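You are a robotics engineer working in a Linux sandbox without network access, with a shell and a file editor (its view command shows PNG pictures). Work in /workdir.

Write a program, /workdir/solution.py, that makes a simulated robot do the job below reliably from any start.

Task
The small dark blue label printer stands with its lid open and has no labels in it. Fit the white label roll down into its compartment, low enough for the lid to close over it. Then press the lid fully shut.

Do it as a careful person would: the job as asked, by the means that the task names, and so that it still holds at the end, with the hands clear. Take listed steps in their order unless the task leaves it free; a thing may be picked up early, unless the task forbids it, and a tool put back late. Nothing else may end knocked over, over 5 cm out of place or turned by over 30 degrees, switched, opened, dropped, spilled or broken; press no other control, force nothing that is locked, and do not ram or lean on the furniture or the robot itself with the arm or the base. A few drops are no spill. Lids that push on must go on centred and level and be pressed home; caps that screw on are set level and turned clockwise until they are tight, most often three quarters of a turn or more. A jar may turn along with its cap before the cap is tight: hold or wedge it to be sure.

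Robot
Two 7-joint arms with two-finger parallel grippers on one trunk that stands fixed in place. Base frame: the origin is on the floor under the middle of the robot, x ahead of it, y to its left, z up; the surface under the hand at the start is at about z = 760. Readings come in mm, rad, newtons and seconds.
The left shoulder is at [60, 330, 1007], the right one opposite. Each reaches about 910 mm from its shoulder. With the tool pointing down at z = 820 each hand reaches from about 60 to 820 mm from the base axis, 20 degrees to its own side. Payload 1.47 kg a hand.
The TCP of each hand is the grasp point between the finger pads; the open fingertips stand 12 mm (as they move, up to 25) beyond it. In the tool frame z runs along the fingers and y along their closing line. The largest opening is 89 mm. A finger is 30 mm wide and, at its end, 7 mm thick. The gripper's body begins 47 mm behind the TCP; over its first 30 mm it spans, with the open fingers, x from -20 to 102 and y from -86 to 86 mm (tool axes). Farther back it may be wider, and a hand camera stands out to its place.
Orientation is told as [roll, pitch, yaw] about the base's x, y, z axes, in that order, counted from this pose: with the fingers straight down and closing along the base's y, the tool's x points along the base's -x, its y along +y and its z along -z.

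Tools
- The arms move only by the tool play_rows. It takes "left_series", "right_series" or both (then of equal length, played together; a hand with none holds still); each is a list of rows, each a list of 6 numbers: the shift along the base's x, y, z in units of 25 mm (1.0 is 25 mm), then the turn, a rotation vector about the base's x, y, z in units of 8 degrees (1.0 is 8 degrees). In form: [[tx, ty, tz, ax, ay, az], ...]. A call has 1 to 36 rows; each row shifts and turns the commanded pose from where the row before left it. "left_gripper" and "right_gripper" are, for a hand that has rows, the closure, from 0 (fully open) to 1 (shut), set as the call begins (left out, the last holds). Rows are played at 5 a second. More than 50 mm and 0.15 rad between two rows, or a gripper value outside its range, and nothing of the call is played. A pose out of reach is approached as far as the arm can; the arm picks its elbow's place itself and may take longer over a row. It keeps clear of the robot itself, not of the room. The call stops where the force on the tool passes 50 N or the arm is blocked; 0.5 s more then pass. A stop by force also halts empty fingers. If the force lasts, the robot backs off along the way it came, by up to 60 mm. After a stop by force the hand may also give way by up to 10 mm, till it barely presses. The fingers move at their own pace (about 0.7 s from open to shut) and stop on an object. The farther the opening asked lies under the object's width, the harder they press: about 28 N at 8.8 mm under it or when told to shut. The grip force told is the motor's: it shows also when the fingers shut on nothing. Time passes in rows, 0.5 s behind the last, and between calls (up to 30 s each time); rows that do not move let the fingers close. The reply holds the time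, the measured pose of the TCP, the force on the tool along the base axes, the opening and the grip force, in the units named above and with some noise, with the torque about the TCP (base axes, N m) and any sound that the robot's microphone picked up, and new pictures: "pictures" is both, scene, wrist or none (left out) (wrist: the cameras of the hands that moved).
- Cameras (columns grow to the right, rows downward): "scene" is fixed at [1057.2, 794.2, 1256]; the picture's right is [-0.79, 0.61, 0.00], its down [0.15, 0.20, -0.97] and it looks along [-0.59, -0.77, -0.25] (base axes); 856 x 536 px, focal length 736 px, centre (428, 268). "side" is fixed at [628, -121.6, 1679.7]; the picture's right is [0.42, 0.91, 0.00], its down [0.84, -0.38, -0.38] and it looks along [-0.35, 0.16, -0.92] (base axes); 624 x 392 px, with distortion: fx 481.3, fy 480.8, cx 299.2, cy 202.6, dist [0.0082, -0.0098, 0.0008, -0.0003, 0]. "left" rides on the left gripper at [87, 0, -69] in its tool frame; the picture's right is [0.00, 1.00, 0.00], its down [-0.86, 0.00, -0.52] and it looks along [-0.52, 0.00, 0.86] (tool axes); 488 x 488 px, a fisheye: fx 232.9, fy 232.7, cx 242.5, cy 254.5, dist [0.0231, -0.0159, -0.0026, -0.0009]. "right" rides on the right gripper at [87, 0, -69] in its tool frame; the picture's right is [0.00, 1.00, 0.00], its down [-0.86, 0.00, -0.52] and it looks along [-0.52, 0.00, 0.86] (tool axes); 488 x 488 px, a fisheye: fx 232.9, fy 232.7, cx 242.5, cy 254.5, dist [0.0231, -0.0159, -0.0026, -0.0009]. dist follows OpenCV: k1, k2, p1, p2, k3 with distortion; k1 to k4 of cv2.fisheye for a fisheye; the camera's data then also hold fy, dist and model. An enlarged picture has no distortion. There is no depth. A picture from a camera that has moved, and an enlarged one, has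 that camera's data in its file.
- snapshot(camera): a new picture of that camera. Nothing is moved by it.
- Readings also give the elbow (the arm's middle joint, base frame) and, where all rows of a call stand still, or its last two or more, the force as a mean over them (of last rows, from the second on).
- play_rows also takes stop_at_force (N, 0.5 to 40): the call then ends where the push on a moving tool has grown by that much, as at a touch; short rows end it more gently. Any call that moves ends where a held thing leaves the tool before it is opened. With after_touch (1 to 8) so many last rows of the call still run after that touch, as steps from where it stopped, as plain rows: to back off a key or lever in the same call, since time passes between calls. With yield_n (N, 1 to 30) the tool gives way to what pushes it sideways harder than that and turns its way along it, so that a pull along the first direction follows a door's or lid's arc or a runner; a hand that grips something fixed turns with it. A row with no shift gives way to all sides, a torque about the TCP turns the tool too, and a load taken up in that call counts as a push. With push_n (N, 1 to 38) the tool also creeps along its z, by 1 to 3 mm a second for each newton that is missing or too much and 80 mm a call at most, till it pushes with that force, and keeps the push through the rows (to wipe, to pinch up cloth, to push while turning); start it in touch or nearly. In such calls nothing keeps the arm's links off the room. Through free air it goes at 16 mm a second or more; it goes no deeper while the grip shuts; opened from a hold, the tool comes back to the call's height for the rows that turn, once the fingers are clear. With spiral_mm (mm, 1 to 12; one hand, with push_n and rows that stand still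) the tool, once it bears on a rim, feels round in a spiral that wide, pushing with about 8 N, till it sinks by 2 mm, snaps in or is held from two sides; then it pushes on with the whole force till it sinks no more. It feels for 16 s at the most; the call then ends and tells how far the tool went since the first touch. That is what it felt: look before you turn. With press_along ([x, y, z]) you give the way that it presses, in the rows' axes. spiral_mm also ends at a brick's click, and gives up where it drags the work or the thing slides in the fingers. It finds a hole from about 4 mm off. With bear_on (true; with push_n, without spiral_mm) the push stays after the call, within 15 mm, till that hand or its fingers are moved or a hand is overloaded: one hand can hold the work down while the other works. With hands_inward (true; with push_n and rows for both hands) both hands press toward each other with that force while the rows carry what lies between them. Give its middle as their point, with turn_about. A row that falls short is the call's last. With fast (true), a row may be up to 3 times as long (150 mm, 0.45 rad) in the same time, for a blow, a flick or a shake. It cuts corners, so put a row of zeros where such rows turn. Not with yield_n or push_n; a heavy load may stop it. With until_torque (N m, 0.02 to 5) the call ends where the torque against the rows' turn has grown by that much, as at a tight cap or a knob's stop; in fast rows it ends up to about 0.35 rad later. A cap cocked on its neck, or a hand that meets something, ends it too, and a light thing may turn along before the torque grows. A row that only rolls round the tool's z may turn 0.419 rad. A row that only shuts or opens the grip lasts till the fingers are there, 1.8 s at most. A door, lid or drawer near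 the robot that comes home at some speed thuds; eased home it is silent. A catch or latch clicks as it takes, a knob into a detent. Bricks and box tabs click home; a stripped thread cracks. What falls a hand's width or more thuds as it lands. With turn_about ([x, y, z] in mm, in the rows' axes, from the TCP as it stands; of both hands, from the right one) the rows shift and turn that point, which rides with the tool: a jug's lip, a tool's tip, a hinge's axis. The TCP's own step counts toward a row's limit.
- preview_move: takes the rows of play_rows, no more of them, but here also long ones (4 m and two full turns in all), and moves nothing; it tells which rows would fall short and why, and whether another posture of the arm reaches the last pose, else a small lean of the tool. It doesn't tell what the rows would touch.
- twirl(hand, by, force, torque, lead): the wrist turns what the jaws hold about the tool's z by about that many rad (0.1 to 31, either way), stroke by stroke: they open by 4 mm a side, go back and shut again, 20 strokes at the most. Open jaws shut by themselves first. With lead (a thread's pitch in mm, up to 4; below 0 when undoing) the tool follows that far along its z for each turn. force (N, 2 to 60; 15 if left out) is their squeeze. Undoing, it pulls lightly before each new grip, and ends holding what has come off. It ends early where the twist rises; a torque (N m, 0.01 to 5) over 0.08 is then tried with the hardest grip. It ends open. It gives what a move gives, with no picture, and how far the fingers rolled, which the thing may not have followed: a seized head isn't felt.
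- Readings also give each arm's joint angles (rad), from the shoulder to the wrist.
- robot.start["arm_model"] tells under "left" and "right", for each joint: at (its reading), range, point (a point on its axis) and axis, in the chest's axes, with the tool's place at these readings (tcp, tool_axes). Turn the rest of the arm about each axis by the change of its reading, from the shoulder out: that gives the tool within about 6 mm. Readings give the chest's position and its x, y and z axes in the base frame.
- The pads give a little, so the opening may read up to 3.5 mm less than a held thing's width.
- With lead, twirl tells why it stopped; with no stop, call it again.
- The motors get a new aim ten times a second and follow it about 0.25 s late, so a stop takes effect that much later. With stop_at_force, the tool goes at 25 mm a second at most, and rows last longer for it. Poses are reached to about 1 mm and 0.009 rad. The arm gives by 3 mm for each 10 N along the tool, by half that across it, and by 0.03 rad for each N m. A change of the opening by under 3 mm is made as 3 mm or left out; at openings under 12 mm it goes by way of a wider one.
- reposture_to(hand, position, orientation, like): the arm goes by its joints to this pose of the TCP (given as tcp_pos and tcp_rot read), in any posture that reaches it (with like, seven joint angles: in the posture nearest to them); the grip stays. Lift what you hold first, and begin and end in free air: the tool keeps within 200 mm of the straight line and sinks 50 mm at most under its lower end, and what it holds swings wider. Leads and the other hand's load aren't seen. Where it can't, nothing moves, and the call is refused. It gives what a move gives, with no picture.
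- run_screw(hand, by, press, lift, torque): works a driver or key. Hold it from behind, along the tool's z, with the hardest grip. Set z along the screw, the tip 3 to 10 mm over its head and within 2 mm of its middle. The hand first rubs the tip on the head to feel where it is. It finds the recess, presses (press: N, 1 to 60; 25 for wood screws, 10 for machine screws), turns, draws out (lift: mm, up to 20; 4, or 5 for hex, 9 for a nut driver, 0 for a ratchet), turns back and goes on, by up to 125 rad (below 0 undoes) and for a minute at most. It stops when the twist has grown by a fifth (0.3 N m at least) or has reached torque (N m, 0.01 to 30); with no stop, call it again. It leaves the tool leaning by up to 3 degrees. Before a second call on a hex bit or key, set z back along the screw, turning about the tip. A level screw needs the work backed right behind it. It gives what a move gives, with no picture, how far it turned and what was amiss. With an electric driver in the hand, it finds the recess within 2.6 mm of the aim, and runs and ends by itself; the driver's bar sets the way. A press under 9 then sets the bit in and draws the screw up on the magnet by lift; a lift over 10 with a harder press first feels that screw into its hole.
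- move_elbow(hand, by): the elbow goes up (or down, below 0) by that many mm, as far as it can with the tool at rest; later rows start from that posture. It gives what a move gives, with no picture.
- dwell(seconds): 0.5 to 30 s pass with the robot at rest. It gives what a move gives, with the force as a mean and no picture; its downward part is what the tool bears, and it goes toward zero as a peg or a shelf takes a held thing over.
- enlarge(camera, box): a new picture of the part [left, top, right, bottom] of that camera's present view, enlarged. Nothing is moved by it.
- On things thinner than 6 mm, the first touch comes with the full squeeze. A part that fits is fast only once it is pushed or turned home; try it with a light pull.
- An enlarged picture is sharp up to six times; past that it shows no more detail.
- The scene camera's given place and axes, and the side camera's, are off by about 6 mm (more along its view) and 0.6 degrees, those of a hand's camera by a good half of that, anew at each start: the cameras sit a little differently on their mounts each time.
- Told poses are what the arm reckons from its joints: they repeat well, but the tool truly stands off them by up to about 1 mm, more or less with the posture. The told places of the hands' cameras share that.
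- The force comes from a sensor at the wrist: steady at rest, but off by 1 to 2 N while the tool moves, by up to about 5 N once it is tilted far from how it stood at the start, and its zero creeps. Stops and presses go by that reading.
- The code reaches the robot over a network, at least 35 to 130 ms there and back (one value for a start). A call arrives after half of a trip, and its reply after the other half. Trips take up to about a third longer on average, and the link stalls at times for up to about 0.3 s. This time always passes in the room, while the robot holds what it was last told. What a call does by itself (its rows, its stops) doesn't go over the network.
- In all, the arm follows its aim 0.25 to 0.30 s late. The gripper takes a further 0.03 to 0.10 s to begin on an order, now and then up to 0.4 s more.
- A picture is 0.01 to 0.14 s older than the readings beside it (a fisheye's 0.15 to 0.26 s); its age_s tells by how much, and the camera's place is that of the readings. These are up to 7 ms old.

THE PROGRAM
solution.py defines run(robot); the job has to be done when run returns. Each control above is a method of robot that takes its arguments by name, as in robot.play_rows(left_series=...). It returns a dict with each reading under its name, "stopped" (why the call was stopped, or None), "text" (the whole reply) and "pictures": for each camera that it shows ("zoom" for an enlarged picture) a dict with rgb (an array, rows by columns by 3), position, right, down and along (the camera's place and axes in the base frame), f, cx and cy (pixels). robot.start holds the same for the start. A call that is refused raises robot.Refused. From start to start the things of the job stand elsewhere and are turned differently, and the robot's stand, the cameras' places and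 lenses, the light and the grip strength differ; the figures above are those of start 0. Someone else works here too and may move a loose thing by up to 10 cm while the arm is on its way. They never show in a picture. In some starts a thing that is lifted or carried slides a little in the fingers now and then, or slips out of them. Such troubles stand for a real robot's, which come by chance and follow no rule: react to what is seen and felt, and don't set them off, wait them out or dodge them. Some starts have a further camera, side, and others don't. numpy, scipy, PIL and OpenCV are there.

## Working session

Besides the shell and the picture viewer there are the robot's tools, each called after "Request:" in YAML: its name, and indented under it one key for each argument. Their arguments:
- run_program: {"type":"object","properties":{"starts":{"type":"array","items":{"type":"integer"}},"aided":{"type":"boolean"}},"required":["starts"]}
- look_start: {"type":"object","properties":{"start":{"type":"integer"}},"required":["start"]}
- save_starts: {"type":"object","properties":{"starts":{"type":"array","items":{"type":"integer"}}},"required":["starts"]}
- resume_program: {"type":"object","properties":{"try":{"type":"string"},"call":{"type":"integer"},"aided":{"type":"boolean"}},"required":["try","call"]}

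Start 0 reads:
clock: 0.0
left_tcp_pos: [371.1, 124.7, 1154.1]
left_tcp_rot: [0.0, 0.0, 0.002]
left_wrist_force: [0.0, 0.0, 0.0]
left_ft_torque: [0.0, 0.0, 0.0]
left_width: 88.9
left_gripper_force: 0.1
left_joint angles: [0.836, -0.319, -0.197, 1.819, -0.061, 1.635, -2.496]
left_elbow: [39.1, 368.9, 1301.0]
right_tcp_pos: [356.8, -161.5, 1121.2]
right_tcp_rot: [0.0, 0.0, 0.002]
right_wrist_force: [0.0, 0.0, 0.0]
right_ft_torque: [0.0, 0.0, 0.0]
right_width: 88.9
right_gripper_force: 0.0
right_joint angles: [1.082, -0.496, -0.405, 2.019, -0.188, 1.583, -2.424]
right_elbow: [32.9, -425.0, 1288.1]
chest position: [-0.0, -0.1, 1006.9]
chest axes: [[1.0, 0.0004, 0.0], [-0.0004, 1.0, 0.0], [0.0, 0.0, 1.0]]
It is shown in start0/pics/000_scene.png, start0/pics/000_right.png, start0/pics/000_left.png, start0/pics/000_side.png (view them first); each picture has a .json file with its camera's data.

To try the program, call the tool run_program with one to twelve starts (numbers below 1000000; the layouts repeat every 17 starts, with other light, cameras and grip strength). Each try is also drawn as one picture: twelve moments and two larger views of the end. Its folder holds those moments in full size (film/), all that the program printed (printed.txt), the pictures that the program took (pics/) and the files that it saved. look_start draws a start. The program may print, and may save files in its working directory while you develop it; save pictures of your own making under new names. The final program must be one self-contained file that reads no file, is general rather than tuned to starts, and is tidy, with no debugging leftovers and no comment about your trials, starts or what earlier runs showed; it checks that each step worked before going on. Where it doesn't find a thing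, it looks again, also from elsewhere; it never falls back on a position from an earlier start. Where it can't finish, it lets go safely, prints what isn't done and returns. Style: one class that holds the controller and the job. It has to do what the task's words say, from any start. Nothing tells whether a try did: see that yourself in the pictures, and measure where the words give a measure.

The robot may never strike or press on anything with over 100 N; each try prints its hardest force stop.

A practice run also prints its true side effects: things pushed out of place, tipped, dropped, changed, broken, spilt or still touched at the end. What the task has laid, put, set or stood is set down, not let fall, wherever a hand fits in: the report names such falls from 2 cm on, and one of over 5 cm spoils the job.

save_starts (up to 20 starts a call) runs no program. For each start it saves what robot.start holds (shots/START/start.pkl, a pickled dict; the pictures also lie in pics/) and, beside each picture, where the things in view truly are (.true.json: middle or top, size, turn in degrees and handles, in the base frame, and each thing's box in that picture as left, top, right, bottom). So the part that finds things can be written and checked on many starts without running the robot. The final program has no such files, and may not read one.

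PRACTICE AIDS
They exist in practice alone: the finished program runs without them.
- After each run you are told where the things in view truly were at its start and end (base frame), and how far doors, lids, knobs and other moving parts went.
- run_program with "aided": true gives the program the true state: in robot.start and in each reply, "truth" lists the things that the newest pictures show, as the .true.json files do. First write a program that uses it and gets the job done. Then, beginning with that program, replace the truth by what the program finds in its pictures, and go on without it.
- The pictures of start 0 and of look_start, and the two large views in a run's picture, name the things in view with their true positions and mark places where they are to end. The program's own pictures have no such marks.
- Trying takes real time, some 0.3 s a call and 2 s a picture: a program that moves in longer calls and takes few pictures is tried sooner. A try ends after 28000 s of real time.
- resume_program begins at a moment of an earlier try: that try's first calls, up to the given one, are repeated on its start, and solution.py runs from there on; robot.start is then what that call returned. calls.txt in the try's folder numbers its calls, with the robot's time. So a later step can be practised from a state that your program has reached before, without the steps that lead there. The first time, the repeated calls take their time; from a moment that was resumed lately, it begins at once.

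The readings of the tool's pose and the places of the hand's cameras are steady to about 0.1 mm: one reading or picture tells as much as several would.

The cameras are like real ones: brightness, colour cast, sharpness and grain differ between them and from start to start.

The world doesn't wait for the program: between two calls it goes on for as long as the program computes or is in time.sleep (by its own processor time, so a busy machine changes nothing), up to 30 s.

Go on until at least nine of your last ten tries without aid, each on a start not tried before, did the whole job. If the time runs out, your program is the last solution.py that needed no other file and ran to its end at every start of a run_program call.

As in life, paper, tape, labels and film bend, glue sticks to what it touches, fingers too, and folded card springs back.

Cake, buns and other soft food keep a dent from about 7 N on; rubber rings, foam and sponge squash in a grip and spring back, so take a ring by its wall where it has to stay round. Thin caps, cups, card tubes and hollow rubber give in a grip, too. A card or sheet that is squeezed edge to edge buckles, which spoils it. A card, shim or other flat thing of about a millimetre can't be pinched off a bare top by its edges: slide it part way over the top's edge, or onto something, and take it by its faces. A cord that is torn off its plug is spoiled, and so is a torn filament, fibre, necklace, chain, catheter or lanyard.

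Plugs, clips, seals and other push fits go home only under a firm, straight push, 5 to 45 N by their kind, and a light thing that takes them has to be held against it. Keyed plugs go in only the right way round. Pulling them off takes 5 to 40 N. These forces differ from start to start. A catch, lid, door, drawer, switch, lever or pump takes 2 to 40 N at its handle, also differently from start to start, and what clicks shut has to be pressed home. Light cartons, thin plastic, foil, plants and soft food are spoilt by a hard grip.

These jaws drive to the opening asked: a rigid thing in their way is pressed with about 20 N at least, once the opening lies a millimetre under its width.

```bash
cd /workdir; ls -laR . | head -50; for f in start0/pics/*.json; do echo $f; cat $f; echo; done; nproc; free -g; python3 -c "import cv2, scipy, numpy; print(cv2.__version__, scipy.__version__, numpy.__version__)"
```

```text
.:
total 16
drwxr-xr-x  4 agent agent 4096 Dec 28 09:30 .
drwxr-xr-x 22 root  root  4096 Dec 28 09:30 ..
drwxr-xr-x  2 agent agent 4096 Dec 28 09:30 pics
drwxr-xr-x  3 agent agent 4096 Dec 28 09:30 start0

./pics:
total 8
drwxr-xr-x 2 agent agent 4096 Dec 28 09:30 .
drwxr-xr-x 4 agent agent 4096 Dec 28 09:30 ..

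./start0:
total 12
drwxr-xr-x 3 agent agent 4096 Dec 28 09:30 .
drwxr-xr-x 4 agent agent 4096 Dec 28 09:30 ..
drwxr-xr-x 2 agent agent 4096 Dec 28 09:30 pics

./start0/pics:
total 1664
drwxr-xr-x 2 agent agent   4096 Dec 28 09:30 .
drwxr-xr-x 3 agent agent   4096 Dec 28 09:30 ..
-rw-r--r-- 1 agent agent    271 Jan  1  1970 000_left.json
-rw-r--r-- 1 agent agent 294048 Jan  1  1970 000_left.png
-rw-r--r-- 1 agent agent    271 Jan  1  1970 000_right.json
-rw-r--r-- 1 agent agent 306919 Jan  1  1970 000_right.png
-rw-r--r-- 1 agent agent    197 Jan  1  1970 000_scene.json
-rw-r--r-- 1 agent agent 710698 Jan  1  1970 000_scene.png
-rw-r--r-- 1 agent agent    272 Jan  1  1970 000_side.json
-rw-r--r-- 1 agent agent 364051 Jan  1  1970 000_side.png
start0/pics/000_left.json
{"position": [281.9, 124.8, 1223.4], "right": [-0.0007, 1.0, 0.0003], "down": [0.8562, 0.0005, 0.5166], "along": [0.5166, 0.0006, -0.8562], "f": 232.9, "cx": 242.5, "cy": 254.5, "fy": 232.7, "dist": [0.0231, -0.0159, -0.0026, -0.0009], "model": "fisheye", "age_s": 0.244}
start0/pics/000_right.json
{"position": [271.0, -160.5, 1189.9], "right": [-0.0003, 1.0, 0.0008], "down": [0.856, -0.0002, 0.5169], "along": [0.5169, 0.0008, -0.856], "f": 232.9, "cx": 242.5, "cy": 254.5, "fy": 232.7, "dist": [0.0231, -0.0159, -0.0026, -0.0009], "model": "fisheye", "age_s": 0.188}
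start0/pics/000_scene.json
{"position": [1057.2, 794.2, 1256.0], "right": [-0.7911, 0.6117, 0.0], "down": [0.1549, 0.2003, -0.9674], "along": [-0.5917, -0.7653, -0.2532], "f": 736.3, "cx": 428.0, "cy": 268.0, "age_s": 0.074}
start0/pics/000_side.json
{"position": [628.0, -121.6, 1679.7], "right": [0.4164, 0.9092, 0.0], "down": [0.84, -0.3848, -0.3825], "along": [-0.3478, 0.1593, -0.924], "f": 481.3, "cx": 299.2, "cy": 202.6, "fy": 480.8, "dist": [0.0082, -0.0098, 0.0008, -0.0003, 0], "model": "radial", "age_s": 0.033}
2
               total        used        free      shared  buff/cache   available
Mem:               3           0           3           0           0           3
Swap:              0           0           0
4.12.0 1.16.1 2.3.5
```

View /workdir/start0/pics/000_scene.png

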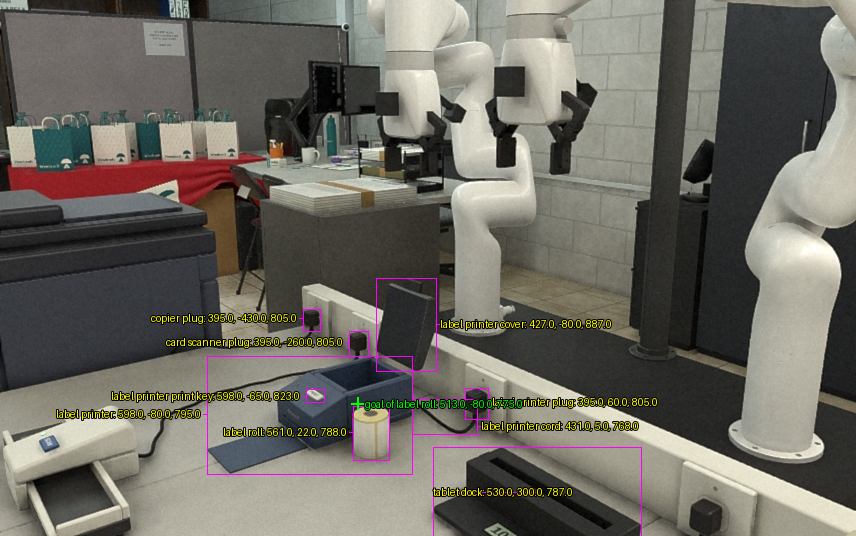

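View /workdir/start0/pics/000_right.png

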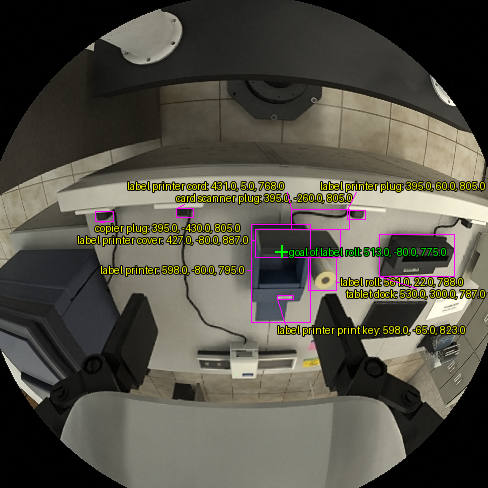

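View /workdir/start0/pics/000_left.png

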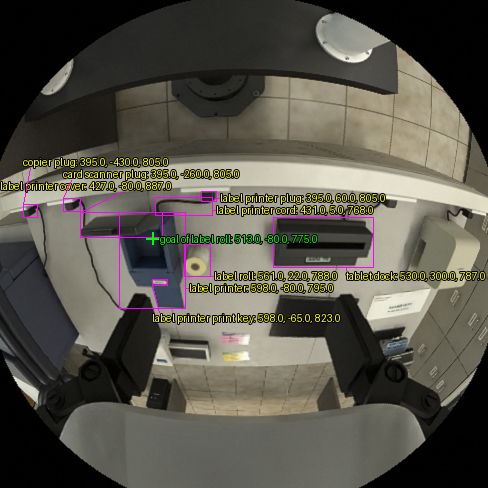

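View /workdir/start0/pics/000_side.png

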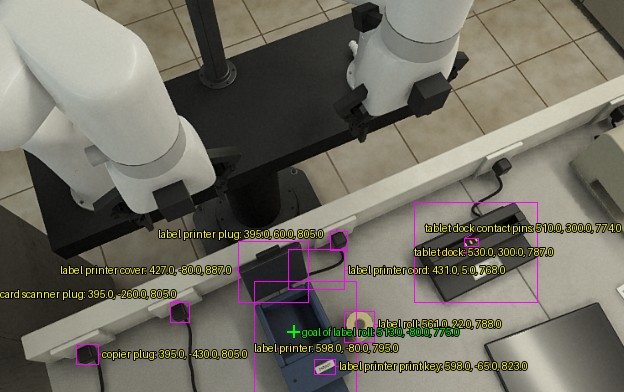

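Request:
save_starts:
  starts: [0,1,2,3,4,5,6,7,8,9,10,11,12,13,14,15,16]

```text
shots/0: start.pkl, pics/000_scene.true.json, pics/000_right.true.json, pics/000_left.true.json, pics/000_side.true.json
shots/1: start.pkl, pics/000_scene.true.json, pics/000_right.true.json, pics/000_left.true.json, pics/000_side.true.json
shots/2: start.pkl, pics/000_scene.true.json, pics/000_right.true.json, pics/000_left.true.json, pics/000_side.true.json
shots/3: start.pkl, pics/000_scene.true.json, pics/000_right.true.json, pics/000_left.true.json, pics/000_side.true.json
shots/4: start.pkl, pics/000_scene.true.json, pics/000_right.true.json, pics/000_left.true.json, pics/000_side.true.json
shots/5: start.pkl, pics/000_scene.true.json, pics/000_right.true.json, pics/000_left.true.json, pics/000_side.true.json
shots/6: start.pkl, pics/000_scene.true.json, pics/000_right.true.json, pics/000_left.true.json, pics/000_side.true.json
shots/7: start.pkl, pics/000_scene.true.json, pics/000_right.true.json, pics/000_left.true.json, pics/000_side.true.json
shots/8: start.pkl, pics/000_scene.true.json, pics/000_right.true.json, pics/000_left.true.json, pics/000_side.true.json
shots/9: start.pkl, pics/000_scene.true.json, pics/000_right.true.json, pics/000_left.true.json, pics/000_side.true.json
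shots/10: start.pkl, pics/000_scene.true.json, pics/000_right.true.json, pics/000_left.true.json, pics/000_side.true.json
shots/11: start.pkl, pics/000_scene.true.json, pics/000_right.true.json, pics/000_left.true.json, pics/000_side.true.json
shots/12: start.pkl, pics/000_scene.true.json, pics/000_right.true.json, pics/000_left.true.json, pics/000_side.true.json
shots/13: start.pkl, pics/000_scene.true.json, pics/000_right.true.json, pics/000_left.true.json, pics/000_side.true.json
shots/14: start.pkl, pics/000_scene.true.json, pics/000_right.true.json, pics/000_left.true.json, pics/000_side.true.json
shots/15: start.pkl, pics/000_scene.true.json, pics/000_right.true.json, pics/000_left.true.json, pics/000_side.true.json
shots/16: start.pkl, pics/000_scene.true.json, pics/000_right.true.json, pics/000_left.true.json, pics/000_side.true.json
```

```bash
cd /workdir; ls shots/0 shots/0/pics; cat shots/0/pics/000_scene.true.json; echo; python3 -c "
import pickle
s=pickle.load(open('shots/0/start.pkl','rb'))
for k,v in s.items():
    if k=='pictures':
        for c,p in v.items(): print(c,{a:(b if a!='rgb' else b.shape) for a,b in p.items()})
    else: print(k,':',v)
"
```

```text
shots/0:
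pics
start.pkl

shots/0/pics:
000_left.json
000_left.png
000_left.true.json
000_right.json
000_right.png
000_right.true.json
000_scene.json
000_scene.png
000_scene.true.json
000_side.json
000_side.png
000_side.true.json
{"time_s": 0.0, "things": [{"name": "label roll", "centre": [561.0, 22.0, 788.0], "size": [48.0, 48.0, 57.0], "yaw": -47.0, "tilt": 0, "foot_top_z": [760.0, 817.0], "box": [353, 406, 389, 460]}, {"name": "label printer roll bay", "top": [513.0, -80.0, 775.0], "size": [84.0, 90.0], "yaw": 90.0}, {"name": "label printer cover", "centre": [427.0, -80.0, 887.0], "handles": [[411.0, -80.0, 953.0]], "moves": "turns", "axis": [0.0, -1.0, 0.0], "pivot": [452.0, -80.0, 832.0], "now": 105.0, "shut_open": [0.0, 105.0], "box": [376, 278, 436, 371]}, {"name": "card scanner plug", "centre": [395.0, -260.0, 805.0], "size": [26.0, 30.0, 45.0], "yaw": 90.0, "tilt": 90, "foot_top_z": [790.0, 820.0], "box": [349, 331, 368, 356]}, {"name": "label printer plug", "centre": [395.0, 60.0, 805.0], "size": [26.0, 30.0, 45.0], "yaw": 90.0, "tilt": 90, "foot_top_z": [790.0, 820.0], "box": [465, 388, 488, 419]}, {"name": "label printer", "centre": [598.0, -80.0, 795.0], "size": [110.0, 285.0, 70.0], "yaw": 90.0, "tilt": 0, "foot_top_z": [760.0, 830.0], "box": [207, 356, 412, 474]}, {"name": "label printer print key", "centre": [598.0, -65.0, 823.0], "handles": [[599.0, -65.0, 826.0]], "moves": "slides", "axis": [-0.31, 0.0, -0.95], "now": -0.0, "shut_open": [0.0, 2.0], "box": [306, 389, 324, 402]}, {"name": "label printer cord", "centre": [431.0, 5.0, 768.0], "corners": [[405.0, 60.0, 781.0], [433.0, -56.0, 771.0], [455.0, -50.0, 780.0], [430.0, 61.0, 765.0]], "top_z": 781.0, "box": [412, 399, 477, 434]}, {"name": "copier plug", "centre": [395.0, -430.0, 805.0], "size": [26.0, 30.0,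 45.0], "yaw": 90.0, "tilt": 90, "foot_top_z": [790.0, 820.0], "box": [303, 309, 320, 331]}, {"name": "tablet dock", "centre": [530.0, 300.0, 787.0], "size": [210.0, 120.0, 55.0], "yaw": 90.0, "tilt": 0, "foot_top_z": [760.0, 815.0], "box": [433, 447, 641, 536]}, {"name": "tablet dock contact pins", "centre": [510.0, 300.0, 774.0], "moves": "slides", "axis": [0.0, 0.0, -1.0], "now": -0.0, "shut_open": [0.0, 3.0]}]}
stopped : None
text : clock: 0.0
left_tcp_pos: [371.1, 124.7, 1154.1]
left_tcp_rot: [0.0, 0.0, 0.002]
left_wrist_force: [0.0, 0.0, 0.0]
left_ft_torque: [0.0, 0.0, 0.0]
left_width: 88.9
left_gripper_force: 0.1
left_joint angles: [0.836, -0.319, -0.197, 1.819, -0.061, 1.635, -2.496]
left_elbow: [39.1, 368.9, 1301.0]
right_tcp_pos: [356.8, -161.5, 1121.2]
right_tcp_rot: [0.0, 0.0, 0.002]
right_wrist_force: [0.0, 0.0, 0.0]
right_ft_torque: [0.0, 0.0, 0.0]
right_width: 88.9
right_gripper_force: 0.0
right_joint angles: [1.082, -0.496, -0.405, 2.019, -0.188, 1.583, -2.424]
right_elbow: [32.9, -425.0, 1288.1]
chest position: [-0.0, -0.1, 1006.9]
chest axes: [[1.0, 0.0004, 0.0], [-0.0004, 1.0, 0.0], [0.0, 0.0, 1.0]]
clock : 0.0
left_tcp_pos : [371.1, 124.7, 1154.1]
left_tcp_rot : [0.0, 0.0, 0.002]
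left_wrist_force : [0.0, 0.0, 0.0]
left_ft_torque : [0.0, 0.0, 0.0]
left_width : 88.9
left_gripper_force : 0.1
left_joint angles : [0.836, -0.319, -0.197, 1.819, -0.061, 1.635, -2.496]
left_elbow : [39.1, 368.9, 1301.0]
right_tcp_pos : [356.8, -161.5, 1121.2]
right_tcp_rot : [0.0, 0.0, 0.002]
right_wrist_force : [0.0, 0.0, 0.0]
right_ft_torque : [0.0, 0.0, 0.0]
right_width : 88.9
right_gripper_force : 0.0
right_joint angles : [1.082, -0.496, -0.405, 2.019, -0.188, 1.583, -2.424]
right_elbow : [32.9, -425.0, 1288.1]
chest position : [-0.0, -0.1, 1006.9]
chest axes : [[1.0, 0.0004, 0.0], [-0.0004, 1.0, 0.0], [0.0, 0.0, 1.0]]
scene {'position': array([1057.2,  794.2, 1256. ]), 'right': array([-0.7911,  0.6117,  0.    ]), 'down': array([ 0.1549,  0.2003, -0.9674]), 'along': array([-0.5917, -0.7653, -0.2532]), 'f': 736.3, 'cx': 428.0, 'cy': 268.0, 'age_s': 0.074, 'rgb': (536, 856, 3)}
right {'position': array([ 271. , -160.5, 1189.9]), 'right': array([-3.e-04,  1.e+00,  8.e-04]), 'down': array([ 8.560e-01, -2.000e-04,  5.169e-01]), 'along': array([ 5.169e-01,  8.000e-04, -8.560e-01]), 'f': 232.9, 'cx': 242.5, 'cy': 254.5, 'fy': 232.7, 'dist': array([ 0.0231, -0.0159, -0.0026, -0.0009]), 'model': 'fisheye', 'age_s': 0.188, 'rgb': (488, 488, 3)}
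left {'position': array([ 281.9,  124.8, 1223.4]), 'right': array([-7.e-04,  1.e+00,  3.e-04]), 'down': array([8.562e-01, 5.000e-04, 5.166e-01]), 'along': array([ 5.166e-01,  6.000e-04, -8.562e-01]), 'f': 232.9, 'cx': 242.5, 'cy': 254.5, 'fy': 232.7, 'dist': array([ 0.0231, -0.0159, -0.0026, -0.0009]), 'model': 'fisheye', 'age_s': 0.244, 'rgb': (488, 488, 3)}
side {'position': array([ 628. , -121.6, 1679.7]), 'right': array([0.4164, 0.9092, 0.    ]), 'down': array([ 0.84  , -0.3848, -0.3825]), 'along': array([-0.3478,  0.1593, -0.924 ]), 'f': 481.3, 'cx': 299.2, 'cy': 202.6, 'fy': 480.8, 'dist': array([ 0.0082, -0.0098,  0.0008, -0.0003,  0.    ]), 'model': 'radial', 'age_s': 0.033, 'rgb': (392, 624, 3)}
arm_model : {'left': {'at': [0.83689, -0.31992, -0.19722, 1.81933, -0.06178, 1.63607, -2.4953], 'range': [[-3.05433, 3.05433], [-2.02458, 2.05949], [-3.05433, 3.05433], [-0.05236, 3.15905], [-3.05433, 3.05433], [-1.65806, 3.10669], [-3.05433, 3.05433]], 'point': [[60.0, 330.0, 0.0], [60.0, 330.0, 0.0], [-1.7, 398.4, 278.1], [38.7, 369.0, 294.3], [310.5, 170.3, 393.9], [310.5, 170.3, 393.9], [371.3, 124.6, 296.9]], 'axis': [[0.0, 0.0, -1.0], [0.7425, 0.6698, 0.0], [0.2106, -0.2335, -0.9493], [0.6036, 0.7949, -0.0616], [-0.7972, 0.6002, -0.0653], [0.6015, 0.7989, 0.0], [0.0, 0.0, 1.0]], 'slides': [False, False, False, False, False, False, False], 'tcp': [371.3, 124.6, 147.1], 'tool_axes': [[-1.0, -0.001, 0.0], [-0.001, 1.0, 0.0], [0.0, 0.0, -1.0]]}, 'right': {'at': [1.08141, -0.49637, -0.40561, 2.01987, -0.18884, 1.58266, -2.42426], 'range': [[-3.05433, 3.05433], [-2.02458, 2.05949], [-3.05433, 3.05433], [-0.05236, 3.15905], [-3.05433, 3.05433], [-1.65806, 3.10669], [-3.05433, 3.05433]], 'point': [[60.0, -330.0, 0.0], [60.0, -330.0, 0.0], [-5.6, -453.1, 257.6], [32.6, -425.4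, 280.6], [299.5, -211.8, 361.0], [299.5, -211.8, 361.0], [356.7, -161.7, 264.0]], 'axis': [[0.0, 0.0, 1.0], [-0.8826, 0.4701, 0.0], [-0.2238, -0.4203, 0.8794], [-0.6479, 0.7382, 0.1879], [0.7531, 0.6578, 0.0124], [-0.6578, 0.7532, 0.0002], [0.0002, 0.0005, -1.0]], 'slides': [False, False, False, False, False, False, False], 'tcp': [356.8, -161.6, 114.2], 'tool_axes': [[-1.0, -0.0005, -0.0002], [-0.0005, 1.0, 0.0005], [0.0002, 0.0005, -1.0]]}}
```

```bash
cd /workdir; cat > dump.py <<'E'
import json,pickle,glob,sys
for i in map(int,sys.argv[1:]):
    s=pickle.load(open(f'shots/{i}/start.pkl','rb'))
    T={}
    for f in glob.glob(f'shots/{i}/pics/*.true.json'):
        for t in json.load(open(f))['things']: T[t['name']]=t
    print('==',i,list(s['pictures']),s['left_tcp_pos'],s['right_tcp_pos'],s['left_tcp_rot'],s['right_tcp_rot'],s['chest position'], s['pictures']['scene']['position'])
    for n,t in T.items():
        t={k:v for k,v in t.items() if k not in('box','name')}
        if n in('label roll','label printer roll bay','label printer cover','label printer'): print('  ',n,t)
    print('   others:',[(n,t.get('centre')) for n,t in T.items() if not n.startswith('label') and 'plug' not in n])
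E
python3 dump.py $(seq 0 16)
```

```text
== 0 ['scene', 'right', 'left', 'side'] [371.1, 124.7, 1154.1] [356.8, -161.5, 1121.2] [0.0, 0.0, 0.002] [0.0, 0.0, 0.002] [-0.0, -0.1, 1006.9] [1057.2  794.2 1256. ]
   label roll {'centre': [561.0, 22.0, 788.0], 'size': [48.0, 48.0, 57.0], 'yaw': -47.0, 'tilt': 0, 'foot_top_z': [760.0, 817.0]}
   label printer roll bay {'top': [513.0, -80.0, 775.0], 'size': [84.0, 90.0], 'yaw': 90.0}
   label printer cover {'centre': [427.0, -80.0, 887.0], 'handles': [[411.0, -80.0, 953.0]], 'moves': 'turns', 'axis': [0.0, -1.0, 0.0], 'pivot': [452.0, -80.0, 832.0], 'now': 105.0, 'shut_open': [0.0, 105.0]}
   label printer {'centre': [598.0, -80.0, 795.0], 'size': [110.0, 285.0, 70.0], 'yaw': 90.0, 'tilt': 0, 'foot_top_z': [760.0, 830.0]}
   others: [('tablet dock', [530.0, 300.0, 787.0]), ('tablet dock contact pins', [510.0, 300.0, 774.0])]
== 1 ['scene', 'right', 'left', 'side'] [368.7, 131.9, 1101.6] [371.4, -123.5, 1148.6] [0.0, -0.002, 0.0] [0.0, 0.0, 0.0] [0.1, 0.1, 1007.0] [ 998.1 -357.  1143.2]
   label roll {'centre': [581.0, 173.0, 788.0], 'size': [48.0, 48.0, 57.0], 'yaw': 93.0, 'tilt': 0, 'foot_top_z': [760.0, 817.0]}
   label printer roll bay {'top': [513.0, -30.0, 775.0], 'size': [84.0, 90.0], 'yaw': 90.0}
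   label printer cover {'centre': [427.0, -30.0, 887.0], 'handles': [[411.0, -30.0, 953.0]], 'moves': 'turns', 'axis': [0.0, -1.0, 0.0], 'pivot': [452.0, -30.0, 832.0], 'now': 105.0, 'shut_open': [0.0, 105.0]}
   label printer {'centre': [597.0, -30.0, 795.0], 'size': [110.0, 285.0, 70.0], 'yaw': 90.0, 'tilt': 0, 'foot_top_z': [760.0, 830.0]}
   others: [('tablet dock', [530.0, 350.0, 787.0]), ('tablet dock contact pins', [510.0, 350.0, 774.0])]
== 2 ['scene', 'right', 'left', 'side'] [460.0, 655.8, 1094.7] [356.7, -161.0, 1137.8] [0.0, 0.0, 0.0] [0.0, 0.0, 0.002] [-0.1, 0.1, 1007.0] [1243.9 -761.4 1307.1]
   label roll {'centre': [824.0, 130.0, 789.0], 'size': [48.0, 48.0, 57.0], 'yaw': -171.0, 'tilt': 1, 'foot_top_z': [760.0, 818.0]}
   label printer roll bay {'top': [513.0, -80.0, 775.0], 'size': [84.0, 90.0], 'yaw': 90.0}
   label printer cover {'centre': [427.0, -80.0, 887.0], 'handles': [[411.0, -80.0, 953.0]], 'moves': 'turns', 'axis': [0.0, -1.0, 0.0], 'pivot': [452.0, -80.0, 832.0], 'now': 105.0, 'shut_open': [0.0, 105.0]}
   label printer {'centre': [598.0, -80.0, 795.0], 'size': [110.0, 285.0, 70.0], 'yaw': 90.0, 'tilt': 0, 'foot_top_z': [760.0, 830.0]}
   others: [('mail time stamp', [540.0, 650.0, 830.0]), ('mail time stamp trip lever', [507.0, 650.0, 781.0]), ('mail time stamp cord', [425.0, 704.0, 770.0]), ('tablet dock cord', [438.0, 392.0, 767.0]), ('letter', [750.0, 630.0, 762.0])]
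== 3 ['scene', 'right', 'left', 'side'] [359.4, 154.5, 1153.5] [389.5, -249.3, 1099.7] [-0.005, 0.0, 0.002] [0.001, 0.0, 0.001] [0.1, 0.1, 1007.0] [1008.2  609.5 1104.7]
   label roll {'centre': [685.0, 253.0, 788.0], 'size': [48.0, 48.0, 57.0], 'yaw': 94.0, 'tilt': 0, 'foot_top_z': [760.0, 817.0]}
   label printer roll bay {'top': [563.0, -130.0, 775.0], 'size': [84.0, 90.0], 'yaw': 90.0}
   label printer cover {'centre': [477.0, -130.0, 887.0], 'handles': [[461.0, -130.0, 953.0]], 'moves': 'turns', 'axis': [0.0, -1.0, 0.0], 'pivot': [502.0, -130.0, 832.0], 'now': 105.0, 'shut_open': [0.0, 105.0]}
   label printer {'centre': [648.0, -130.0, 795.0], 'size': [110.0, 285.0, 70.0], 'yaw': 90.0, 'tilt': 0, 'foot_top_z': [760.0, 830.0]}
   others: [('tablet dock', [580.0, 250.0, 787.0]), ('tablet dock contact pins', [560.0, 250.0, 774.0]), ('tablet dock cord', [488.0, 342.0, 767.0])]
== 4 ['scene', 'right', 'left', 'side'] [454.3, 663.2, 1062.7] [365.0, -142.6, 1153.5] [0.0, 0.0, 0.0] [0.002, -0.002, 0.004] [-0.1, -0.1, 1007.1] [1263.2   82.8 1237.7]
   label roll {'centre': [632.0, 190.0, 788.0], 'size': [48.0, 48.0, 57.0], 'yaw': 97.0, 'tilt': 0, 'foot_top_z': [760.0, 817.0]}
   label printer roll bay {'top': [513.0, -80.0, 775.0], 'size': [84.0, 90.0], 'yaw': 90.0}
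   label printer cover {'centre': [427.0, -80.0, 887.0], 'handles': [[411.0, -80.0, 953.0]], 'moves': 'turns', 'axis': [0.0, -1.0, 0.0], 'pivot': [452.0, -80.0, 832.0], 'now': 105.0, 'shut_open': [0.0, 105.0]}
   label printer {'centre': [598.0, -80.0, 795.0], 'size': [110.0, 285.0, 70.0], 'yaw': 90.0, 'tilt': 0, 'foot_top_z': [760.0, 830.0]}
   others: [('mail time stamp', [540.0, 650.0, 830.0]), ('mail time stamp cord', [425.0, 704.0, 770.0]), ('tablet dock cord', [438.0, 392.0, 767.0]), ('letter', [750.0, 630.0, 762.0])]
== 5 ['scene', 'right', 'left', 'side'] [363.5, 146.1, 1126.2] [361.5, -150.5, 1181.0] [0.0, 0.0, 0.0] [0.0, 0.0, 0.002] [0.0, 0.0, 1007.1] [ 989.2 -380.6 1187.4]
   label roll {'centre': [512.0, 128.0, 788.0], 'size': [48.0, 48.0, 57.0], 'yaw': -23.0, 'tilt': 0, 'foot_top_z': [760.0, 817.0]}
   label printer roll bay {'top': [513.0, -80.0, 775.0], 'size': [84.0, 90.0], 'yaw': 90.0}
   label printer cover {'centre': [427.0, -80.0, 887.0], 'handles': [[411.0, -80.0, 953.0]], 'moves': 'turns', 'axis': [0.0, -1.0, 0.0], 'pivot': [452.0, -80.0, 832.0], 'now': 105.0, 'shut_open': [0.0, 105.0]}
   label printer {'centre': [598.0, -80.0, 795.0], 'size': [110.0, 285.0, 70.0], 'yaw': 90.0, 'tilt': 0, 'foot_top_z': [760.0, 830.0]}
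   others: [('tablet dock', [530.0, 300.0, 787.0]), ('tablet dock cord', [438.0, 392.0, 767.0])]
== 6 ['scene', 'right', 'left', 'side'] [344.0, 187.2, 1137.0] [363.9, -144.1, 1181.7] [0.0, 0.0, 0.001] [0.0, 0.0, 0.002] [-0.0, -0.1, 1006.9] [1091.7  440.2 1147.4]
   label roll {'centre': [671.0, 194.0, 788.0], 'size': [48.0, 48.0, 57.0], 'yaw': -138.0, 'tilt': 0, 'foot_top_z': [760.0, 817.0]}
   label printer roll bay {'top': [463.0, -30.0, 775.0], 'size': [84.0, 90.0], 'yaw': 90.0}
   label printer cover {'centre': [377.0, -30.0, 887.0], 'handles': [[361.0, -30.0, 953.0]], 'moves': 'turns', 'axis': [0.0, -1.0, 0.0], 'pivot': [402.0, -30.0, 832.0], 'now': 105.0, 'shut_open': [0.0, 105.0]}
   label printer {'centre': [548.0, -30.0, 795.0], 'size': [110.0, 285.0, 70.0], 'yaw': 90.0, 'tilt': 0, 'foot_top_z': [760.0, 830.0]}
   others: [('tablet dock', [480.0, 350.0, 787.0]), ('tablet dock contact pins', [460.0, 350.0, 774.0])]
== 7 ['scene', 'right', 'left', 'side'] [361.7, 149.8, 1127.4] [368.8, -131.7, 1115.8] [0.0, 0.0, 0.0] [0.0, 0.0, 0.0] [-0.1, -0.1, 1007.1] [ 850.2 -452.3 1200.8]
   label roll {'centre': [515.0, 165.0, 788.0], 'size': [48.0, 48.0, 57.0], 'yaw': 0.0, 'tilt': 0, 'foot_top_z': [760.0, 817.0]}
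   label printer roll bay {'top': [463.0, -30.0, 775.0], 'size': [84.0, 90.0], 'yaw': 90.0}
   label printer cover {'centre': [377.0, -30.0, 887.0], 'handles': [[361.0, -30.0, 953.0]], 'moves': 'turns', 'axis': [0.0, -1.0, 0.0], 'pivot': [402.0, -30.0, 832.0], 'now': 105.0, 'shut_open': [0.0, 105.0]}
   label printer {'centre': [547.0, -30.0, 795.0], 'size': [110.0, 285.0, 70.0], 'yaw': 90.0, 'tilt': 0, 'foot_top_z': [760.0, 830.0]}
   others: [('tablet dock', [480.0, 350.0, 787.0]), ('tablet dock contact pins', [460.0, 350.0, 774.0]), ('card scanner cord', [587.0, -202.0, 764.0])]
== 8 ['scene', 'right', 'left', 'side'] [344.0, 186.9, 1179.5] [360.7, -152.2, 1154.9] [0.0, 0.0, 0.002] [0.0, -0.002, 0.002] [0.0, 0.0, 1007.1] [1024.8 -402.2 1092.2]
   label roll {'centre': [607.0, 152.0, 788.0], 'size': [48.0, 48.0, 57.0], 'yaw': -163.0, 'tilt': 0, 'foot_top_z': [760.0, 817.0]}
   label printer roll bay {'top': [563.0, -30.0, 775.0], 'size': [84.0, 90.0], 'yaw': 90.0}
   label printer cover {'centre': [477.0, -30.0, 887.0], 'handles': [[461.0, -30.0, 953.0]], 'moves': 'turns', 'axis': [0.0, -1.0, 0.0], 'pivot': [502.0, -30.0, 832.0], 'now': 105.0, 'shut_open': [0.0, 105.0]}
   others: []
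== 9 ['scene', 'right', 'left', 'side'] [414.9, 206.3, 1163.8] [355.4, -165.1, 1104.5] [0.0, 0.0, 0.002] [0.0, 0.0, 0.0] [-0.1, 0.0, 1007.1] [1274.8 -587.3 1374.6]
   label roll {'centre': [649.0, 133.0, 788.0], 'size': [48.0, 48.0, 57.0], 'yaw': -39.0, 'tilt': 0, 'foot_top_z': [760.0, 817.0]}
   label printer roll bay {'top': [513.0, -30.0, 775.0], 'size': [84.0, 90.0], 'yaw': 90.0}
   label printer cover {'centre': [427.0, -30.0, 887.0], 'handles': [[411.0, -30.0, 953.0]], 'moves': 'turns', 'axis': [0.0, -1.0, 0.0], 'pivot': [452.0, -30.0, 832.0], 'now': 105.0, 'shut_open': [0.0, 105.0]}
   label printer {'centre': [598.0, -30.0, 795.0], 'size': [110.0, 285.0, 70.0], 'yaw': 90.0, 'tilt': 0, 'foot_top_z': [760.0, 830.0]}
   others: [('tablet dock', [530.0, 350.0, 787.0]), ('tablet dock contact pins', [510.0, 350.0, 774.0]), ('card scanner cord', [637.0, -202.0, 764.0])]
== 10 ['scene', 'right', 'left', 'side'] [366.8, 136.8, 1149.6] [369.3, -129.7, 1109.8] [0.0, 0.0, 0.0] [0.0, 0.0, 0.0] [-0.0, 0.1, 1006.8] [ 915.9  466.6 1253.7]
   label roll {'centre': [584.0, 132.0, 788.0], 'size': [48.0, 48.0, 57.0], 'yaw': -21.0, 'tilt': 0, 'foot_top_z': [760.0, 817.0]}
   label printer roll bay {'top': [463.0, -30.0, 775.0], 'size': [84.0, 90.0], 'yaw': 90.0}
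   label printer cover {'centre': [377.0, -30.0, 887.0], 'handles': [[361.0, -30.0, 953.0]], 'moves': 'turns', 'axis': [0.0, -1.0, 0.0], 'pivot': [402.0, -30.0, 832.0], 'now': 105.0, 'shut_open': [0.0, 105.0]}
   label printer {'centre': [547.0, -30.0, 795.0], 'size': [110.0, 285.0, 70.0], 'yaw': 90.0, 'tilt': 0, 'foot_top_z': [760.0, 830.0]}
   others: [('card scanner cord', [587.0, -202.0, 764.0]), ('tablet dock', [480.0, 350.0, 787.0]), ('tablet dock contact pins', [460.0, 350.0, 774.0])]
== 11 ['scene', 'right', 'left', 'side'] [359.5, 155.2, 1134.3] [361.1, -152.0, 1186.1] [0.002, 0.002, 0.002] [0.0, 0.0, 0.0] [-0.1, -0.0, 1007.1] [ 966.1 -521.9 1281. ]
   label roll {'centre': [715.0, 85.0, 788.0], 'size': [48.0, 48.0, 57.0], 'yaw': 143.0, 'tilt': 0, 'foot_top_z': [760.0, 817.0]}
   label printer roll bay {'top': [513.0, -80.0, 775.0], 'size': [84.0, 90.0], 'yaw': 90.0}
   label printer cover {'centre': [427.0, -80.0, 887.0], 'handles': [[411.0, -80.0, 953.0]], 'moves': 'turns', 'axis': [0.0, -1.0, 0.0], 'pivot': [452.0, -80.0, 832.0], 'now': 105.0, 'shut_open': [0.0, 105.0]}
   label printer {'centre': [598.0, -80.0, 795.0], 'size': [110.0, 285.0, 70.0], 'yaw': 90.0, 'tilt': 0, 'foot_top_z': [760.0, 830.0]}
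   others: [('tablet dock', [530.0, 300.0, 787.0]), ('tablet dock contact pins', [510.0, 300.0, 774.0]), ('tablet dock cord', [438.0, 392.0, 767.0])]
== 12 ['scene', 'right', 'left', 'side'] [357.8, 160.0, 1119.3] [356.9, -158.9, 1181.6] [0.0, -0.002, 0.002] [0.0, 0.002, 0.002] [0.1, 0.0, 1007.1] [1059.4  572.8 1215.7]
   label roll {'centre': [794.0, 155.0, 788.0], 'size': [48.0, 48.0, 57.0], 'yaw': -10.0, 'tilt': 0, 'foot_top_z': [760.0, 817.0]}
   label printer roll bay {'top': [563.0, -80.0, 775.0], 'size': [84.0, 90.0], 'yaw': 90.0}
   label printer cover {'centre': [477.0, -80.0, 887.0], 'handles': [[461.0, -80.0, 953.0]], 'moves': 'turns', 'axis': [0.0, -1.0, 0.0], 'pivot': [502.0, -80.0, 832.0], 'now': 105.0, 'shut_open': [0.0, 105.0]}
   others: [('tablet dock', [580.0, 300.0, 787.0]), ('tablet dock cord', [488.0, 392.0, 767.0])]
== 13 ['scene', 'right', 'left', 'side'] [361.9, 150.2, 1145.7] [363.1, -146.1, 1104.6] [0.0, 0.0, 0.002] [0.002, -0.002, 0.002] [-0.1, 0.1, 1007.0] [ 678.9 -679.8 1281.9]
   label roll {'centre': [695.0, 151.0, 788.0], 'size': [48.0, 48.0, 57.0], 'yaw': 2.0, 'tilt': 0, 'foot_top_z': [760.0, 817.0]}
   label printer roll bay {'top': [513.0, -80.0, 775.0], 'size': [84.0, 90.0], 'yaw': 90.0}
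   label printer cover {'centre': [427.0, -80.0, 887.0], 'handles': [[411.0, -80.0, 953.0]], 'moves': 'turns', 'axis': [0.0, -1.0, 0.0], 'pivot': [452.0, -80.0, 832.0], 'now': 105.0, 'shut_open': [0.0, 105.0]}
   label printer {'centre': [598.0, -80.0, 795.0], 'size': [110.0, 285.0, 70.0], 'yaw': 90.0, 'tilt': 0, 'foot_top_z': [760.0, 830.0]}
   others: [('tablet dock', [530.0, 300.0, 787.0]), ('tablet dock contact pins', [510.0, 300.0, 774.0]), ('card scanner cord', [637.0, -252.0, 764.0])]
== 14 ['scene', 'right', 'left', 'side'] [366.0, 138.0, 1187.0] [353.9, -167.0, 1123.2] [0.0, 0.0, 0.0] [-0.002, 0.002, 0.0] [-0.0, 0.2, 1007.1] [ 755.   593.4 1206.5]
   label roll {'centre': [602.0, 65.0, 788.0], 'size': [48.0, 48.0, 57.0], 'yaw': -81.0, 'tilt': 0, 'foot_top_z': [760.0, 817.0]}
   label printer roll bay {'top': [513.0, -80.0, 775.0], 'size': [84.0, 90.0], 'yaw': 90.0}
   label printer cover {'centre': [427.0, -80.0, 887.0], 'handles': [[411.0, -80.0, 953.0]], 'moves': 'turns', 'axis': [0.0, -1.0, 0.0], 'pivot': [452.0, -80.0, 832.0], 'now': 105.0, 'shut_open': [0.0, 105.0]}
   label printer {'centre': [598.0, -80.0, 795.0], 'size': [110.0, 285.0, 70.0], 'yaw': 90.0, 'tilt': 0, 'foot_top_z': [760.0, 830.0]}
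   others: []
== 15 ['scene', 'right', 'left', 'side'] [373.3, 118.4, 1116.9] [338.1, -197.5, 1133.8] [0.0, 0.0, 0.0] [-0.002, 0.002, 0.0] [-0.1, 0.1, 1006.8] [1054.1 -564.5 1146.9]
   label roll {'centre': [745.0, 73.0, 788.0], 'size': [48.0, 48.0, 57.0], 'yaw': -107.0, 'tilt': 0, 'foot_top_z': [760.0, 817.0]}
   label printer roll bay {'top': [563.0, -80.0, 775.0], 'size': [84.0, 90.0], 'yaw': 90.0}
   label printer cover {'centre': [477.0, -80.0, 887.0], 'handles': [[461.0, -80.0, 953.0]], 'moves': 'turns', 'axis': [0.0, -1.0, 0.0], 'pivot': [502.0, -80.0, 832.0], 'now': 105.0, 'shut_open': [0.0, 105.0]}
   label printer {'centre': [648.0, -80.0, 795.0], 'size': [110.0, 285.0, 70.0], 'yaw': 90.0, 'tilt': 0, 'foot_top_z': [760.0, 830.0]}
   others: [('tablet dock', [580.0, 300.0, 787.0])]
== 16 ['scene', 'right', 'left', 'side'] [356.0, 163.6, 1118.7] [372.4, -121.4, 1100.9] [0.0, 0.0, 0.0] [0.0, 0.0, 0.0] [0.1, 0.1, 1007.0] [1376.9  686.3 1209.8]
   label roll {'centre': [740.0, 101.0, 788.0], 'size': [48.0, 48.0, 57.0], 'yaw': -128.0, 'tilt': 0, 'foot_top_z': [760.0, 817.0]}
   label printer roll bay {'top': [513.0, -30.0, 775.0], 'size': [84.0, 90.0], 'yaw': 90.0}
   label printer cover {'centre': [427.0, -30.0, 887.0], 'handles': [[411.0, -30.0, 953.0]], 'moves': 'turns', 'axis': [0.0, -1.0, 0.0], 'pivot': [452.0, -30.0, 832.0], 'now': 105.0, 'shut_open': [0.0, 105.0]}
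   label printer {'centre': [597.0, -30.0, 795.0], 'size': [110.0, 285.0, 70.0], 'yaw': 90.0, 'tilt': 0, 'foot_top_z': [760.0, 830.0]}
   others: [('tablet dock', [530.0, 350.0, 787.0]), ('card scanner cord', [637.0, -202.0, 764.0])]
```

```bash
cd /workdir; mkdir -p tmp; cat > mont.py <<'E'
import sys,cv2,numpy as np
def mont(ims,cols,out,scale=1):
    h=max(i.shape[0] for i in ims);w=max(i.shape[1] for i in ims)
    rows=(len(ims)+cols-1)//cols
    M=np.zeros((rows*h,cols*w,3),np.uint8)
    for k,i in enumerate(ims):
        M[k//cols*h:k//cols*h+i.shape[0],k%cols*w:k%cols*w+i.shape[1]]=i
    if scale!=1: M=cv2.resize(M,None,fx=scale,fy=scale,interpolation=cv2.INTER_AREA if scale<1 else cv2.INTER_CUBIC)
    cv2.imwrite(out,M)
if __name__=='__main__':
    mont([cv2.imread(f) for f in sys.argv[4:]],int(sys.argv[2]),sys.argv[1],float(sys.argv[3]))
E
python3 mont.py tmp/a.png 3 0.75 shots/{0..8}/pics/000_scene.png; python3 mont.py tmp/b.png 3 0.75 shots/{9..16}/pics/000_scene.png
```

```text
(no output)
```

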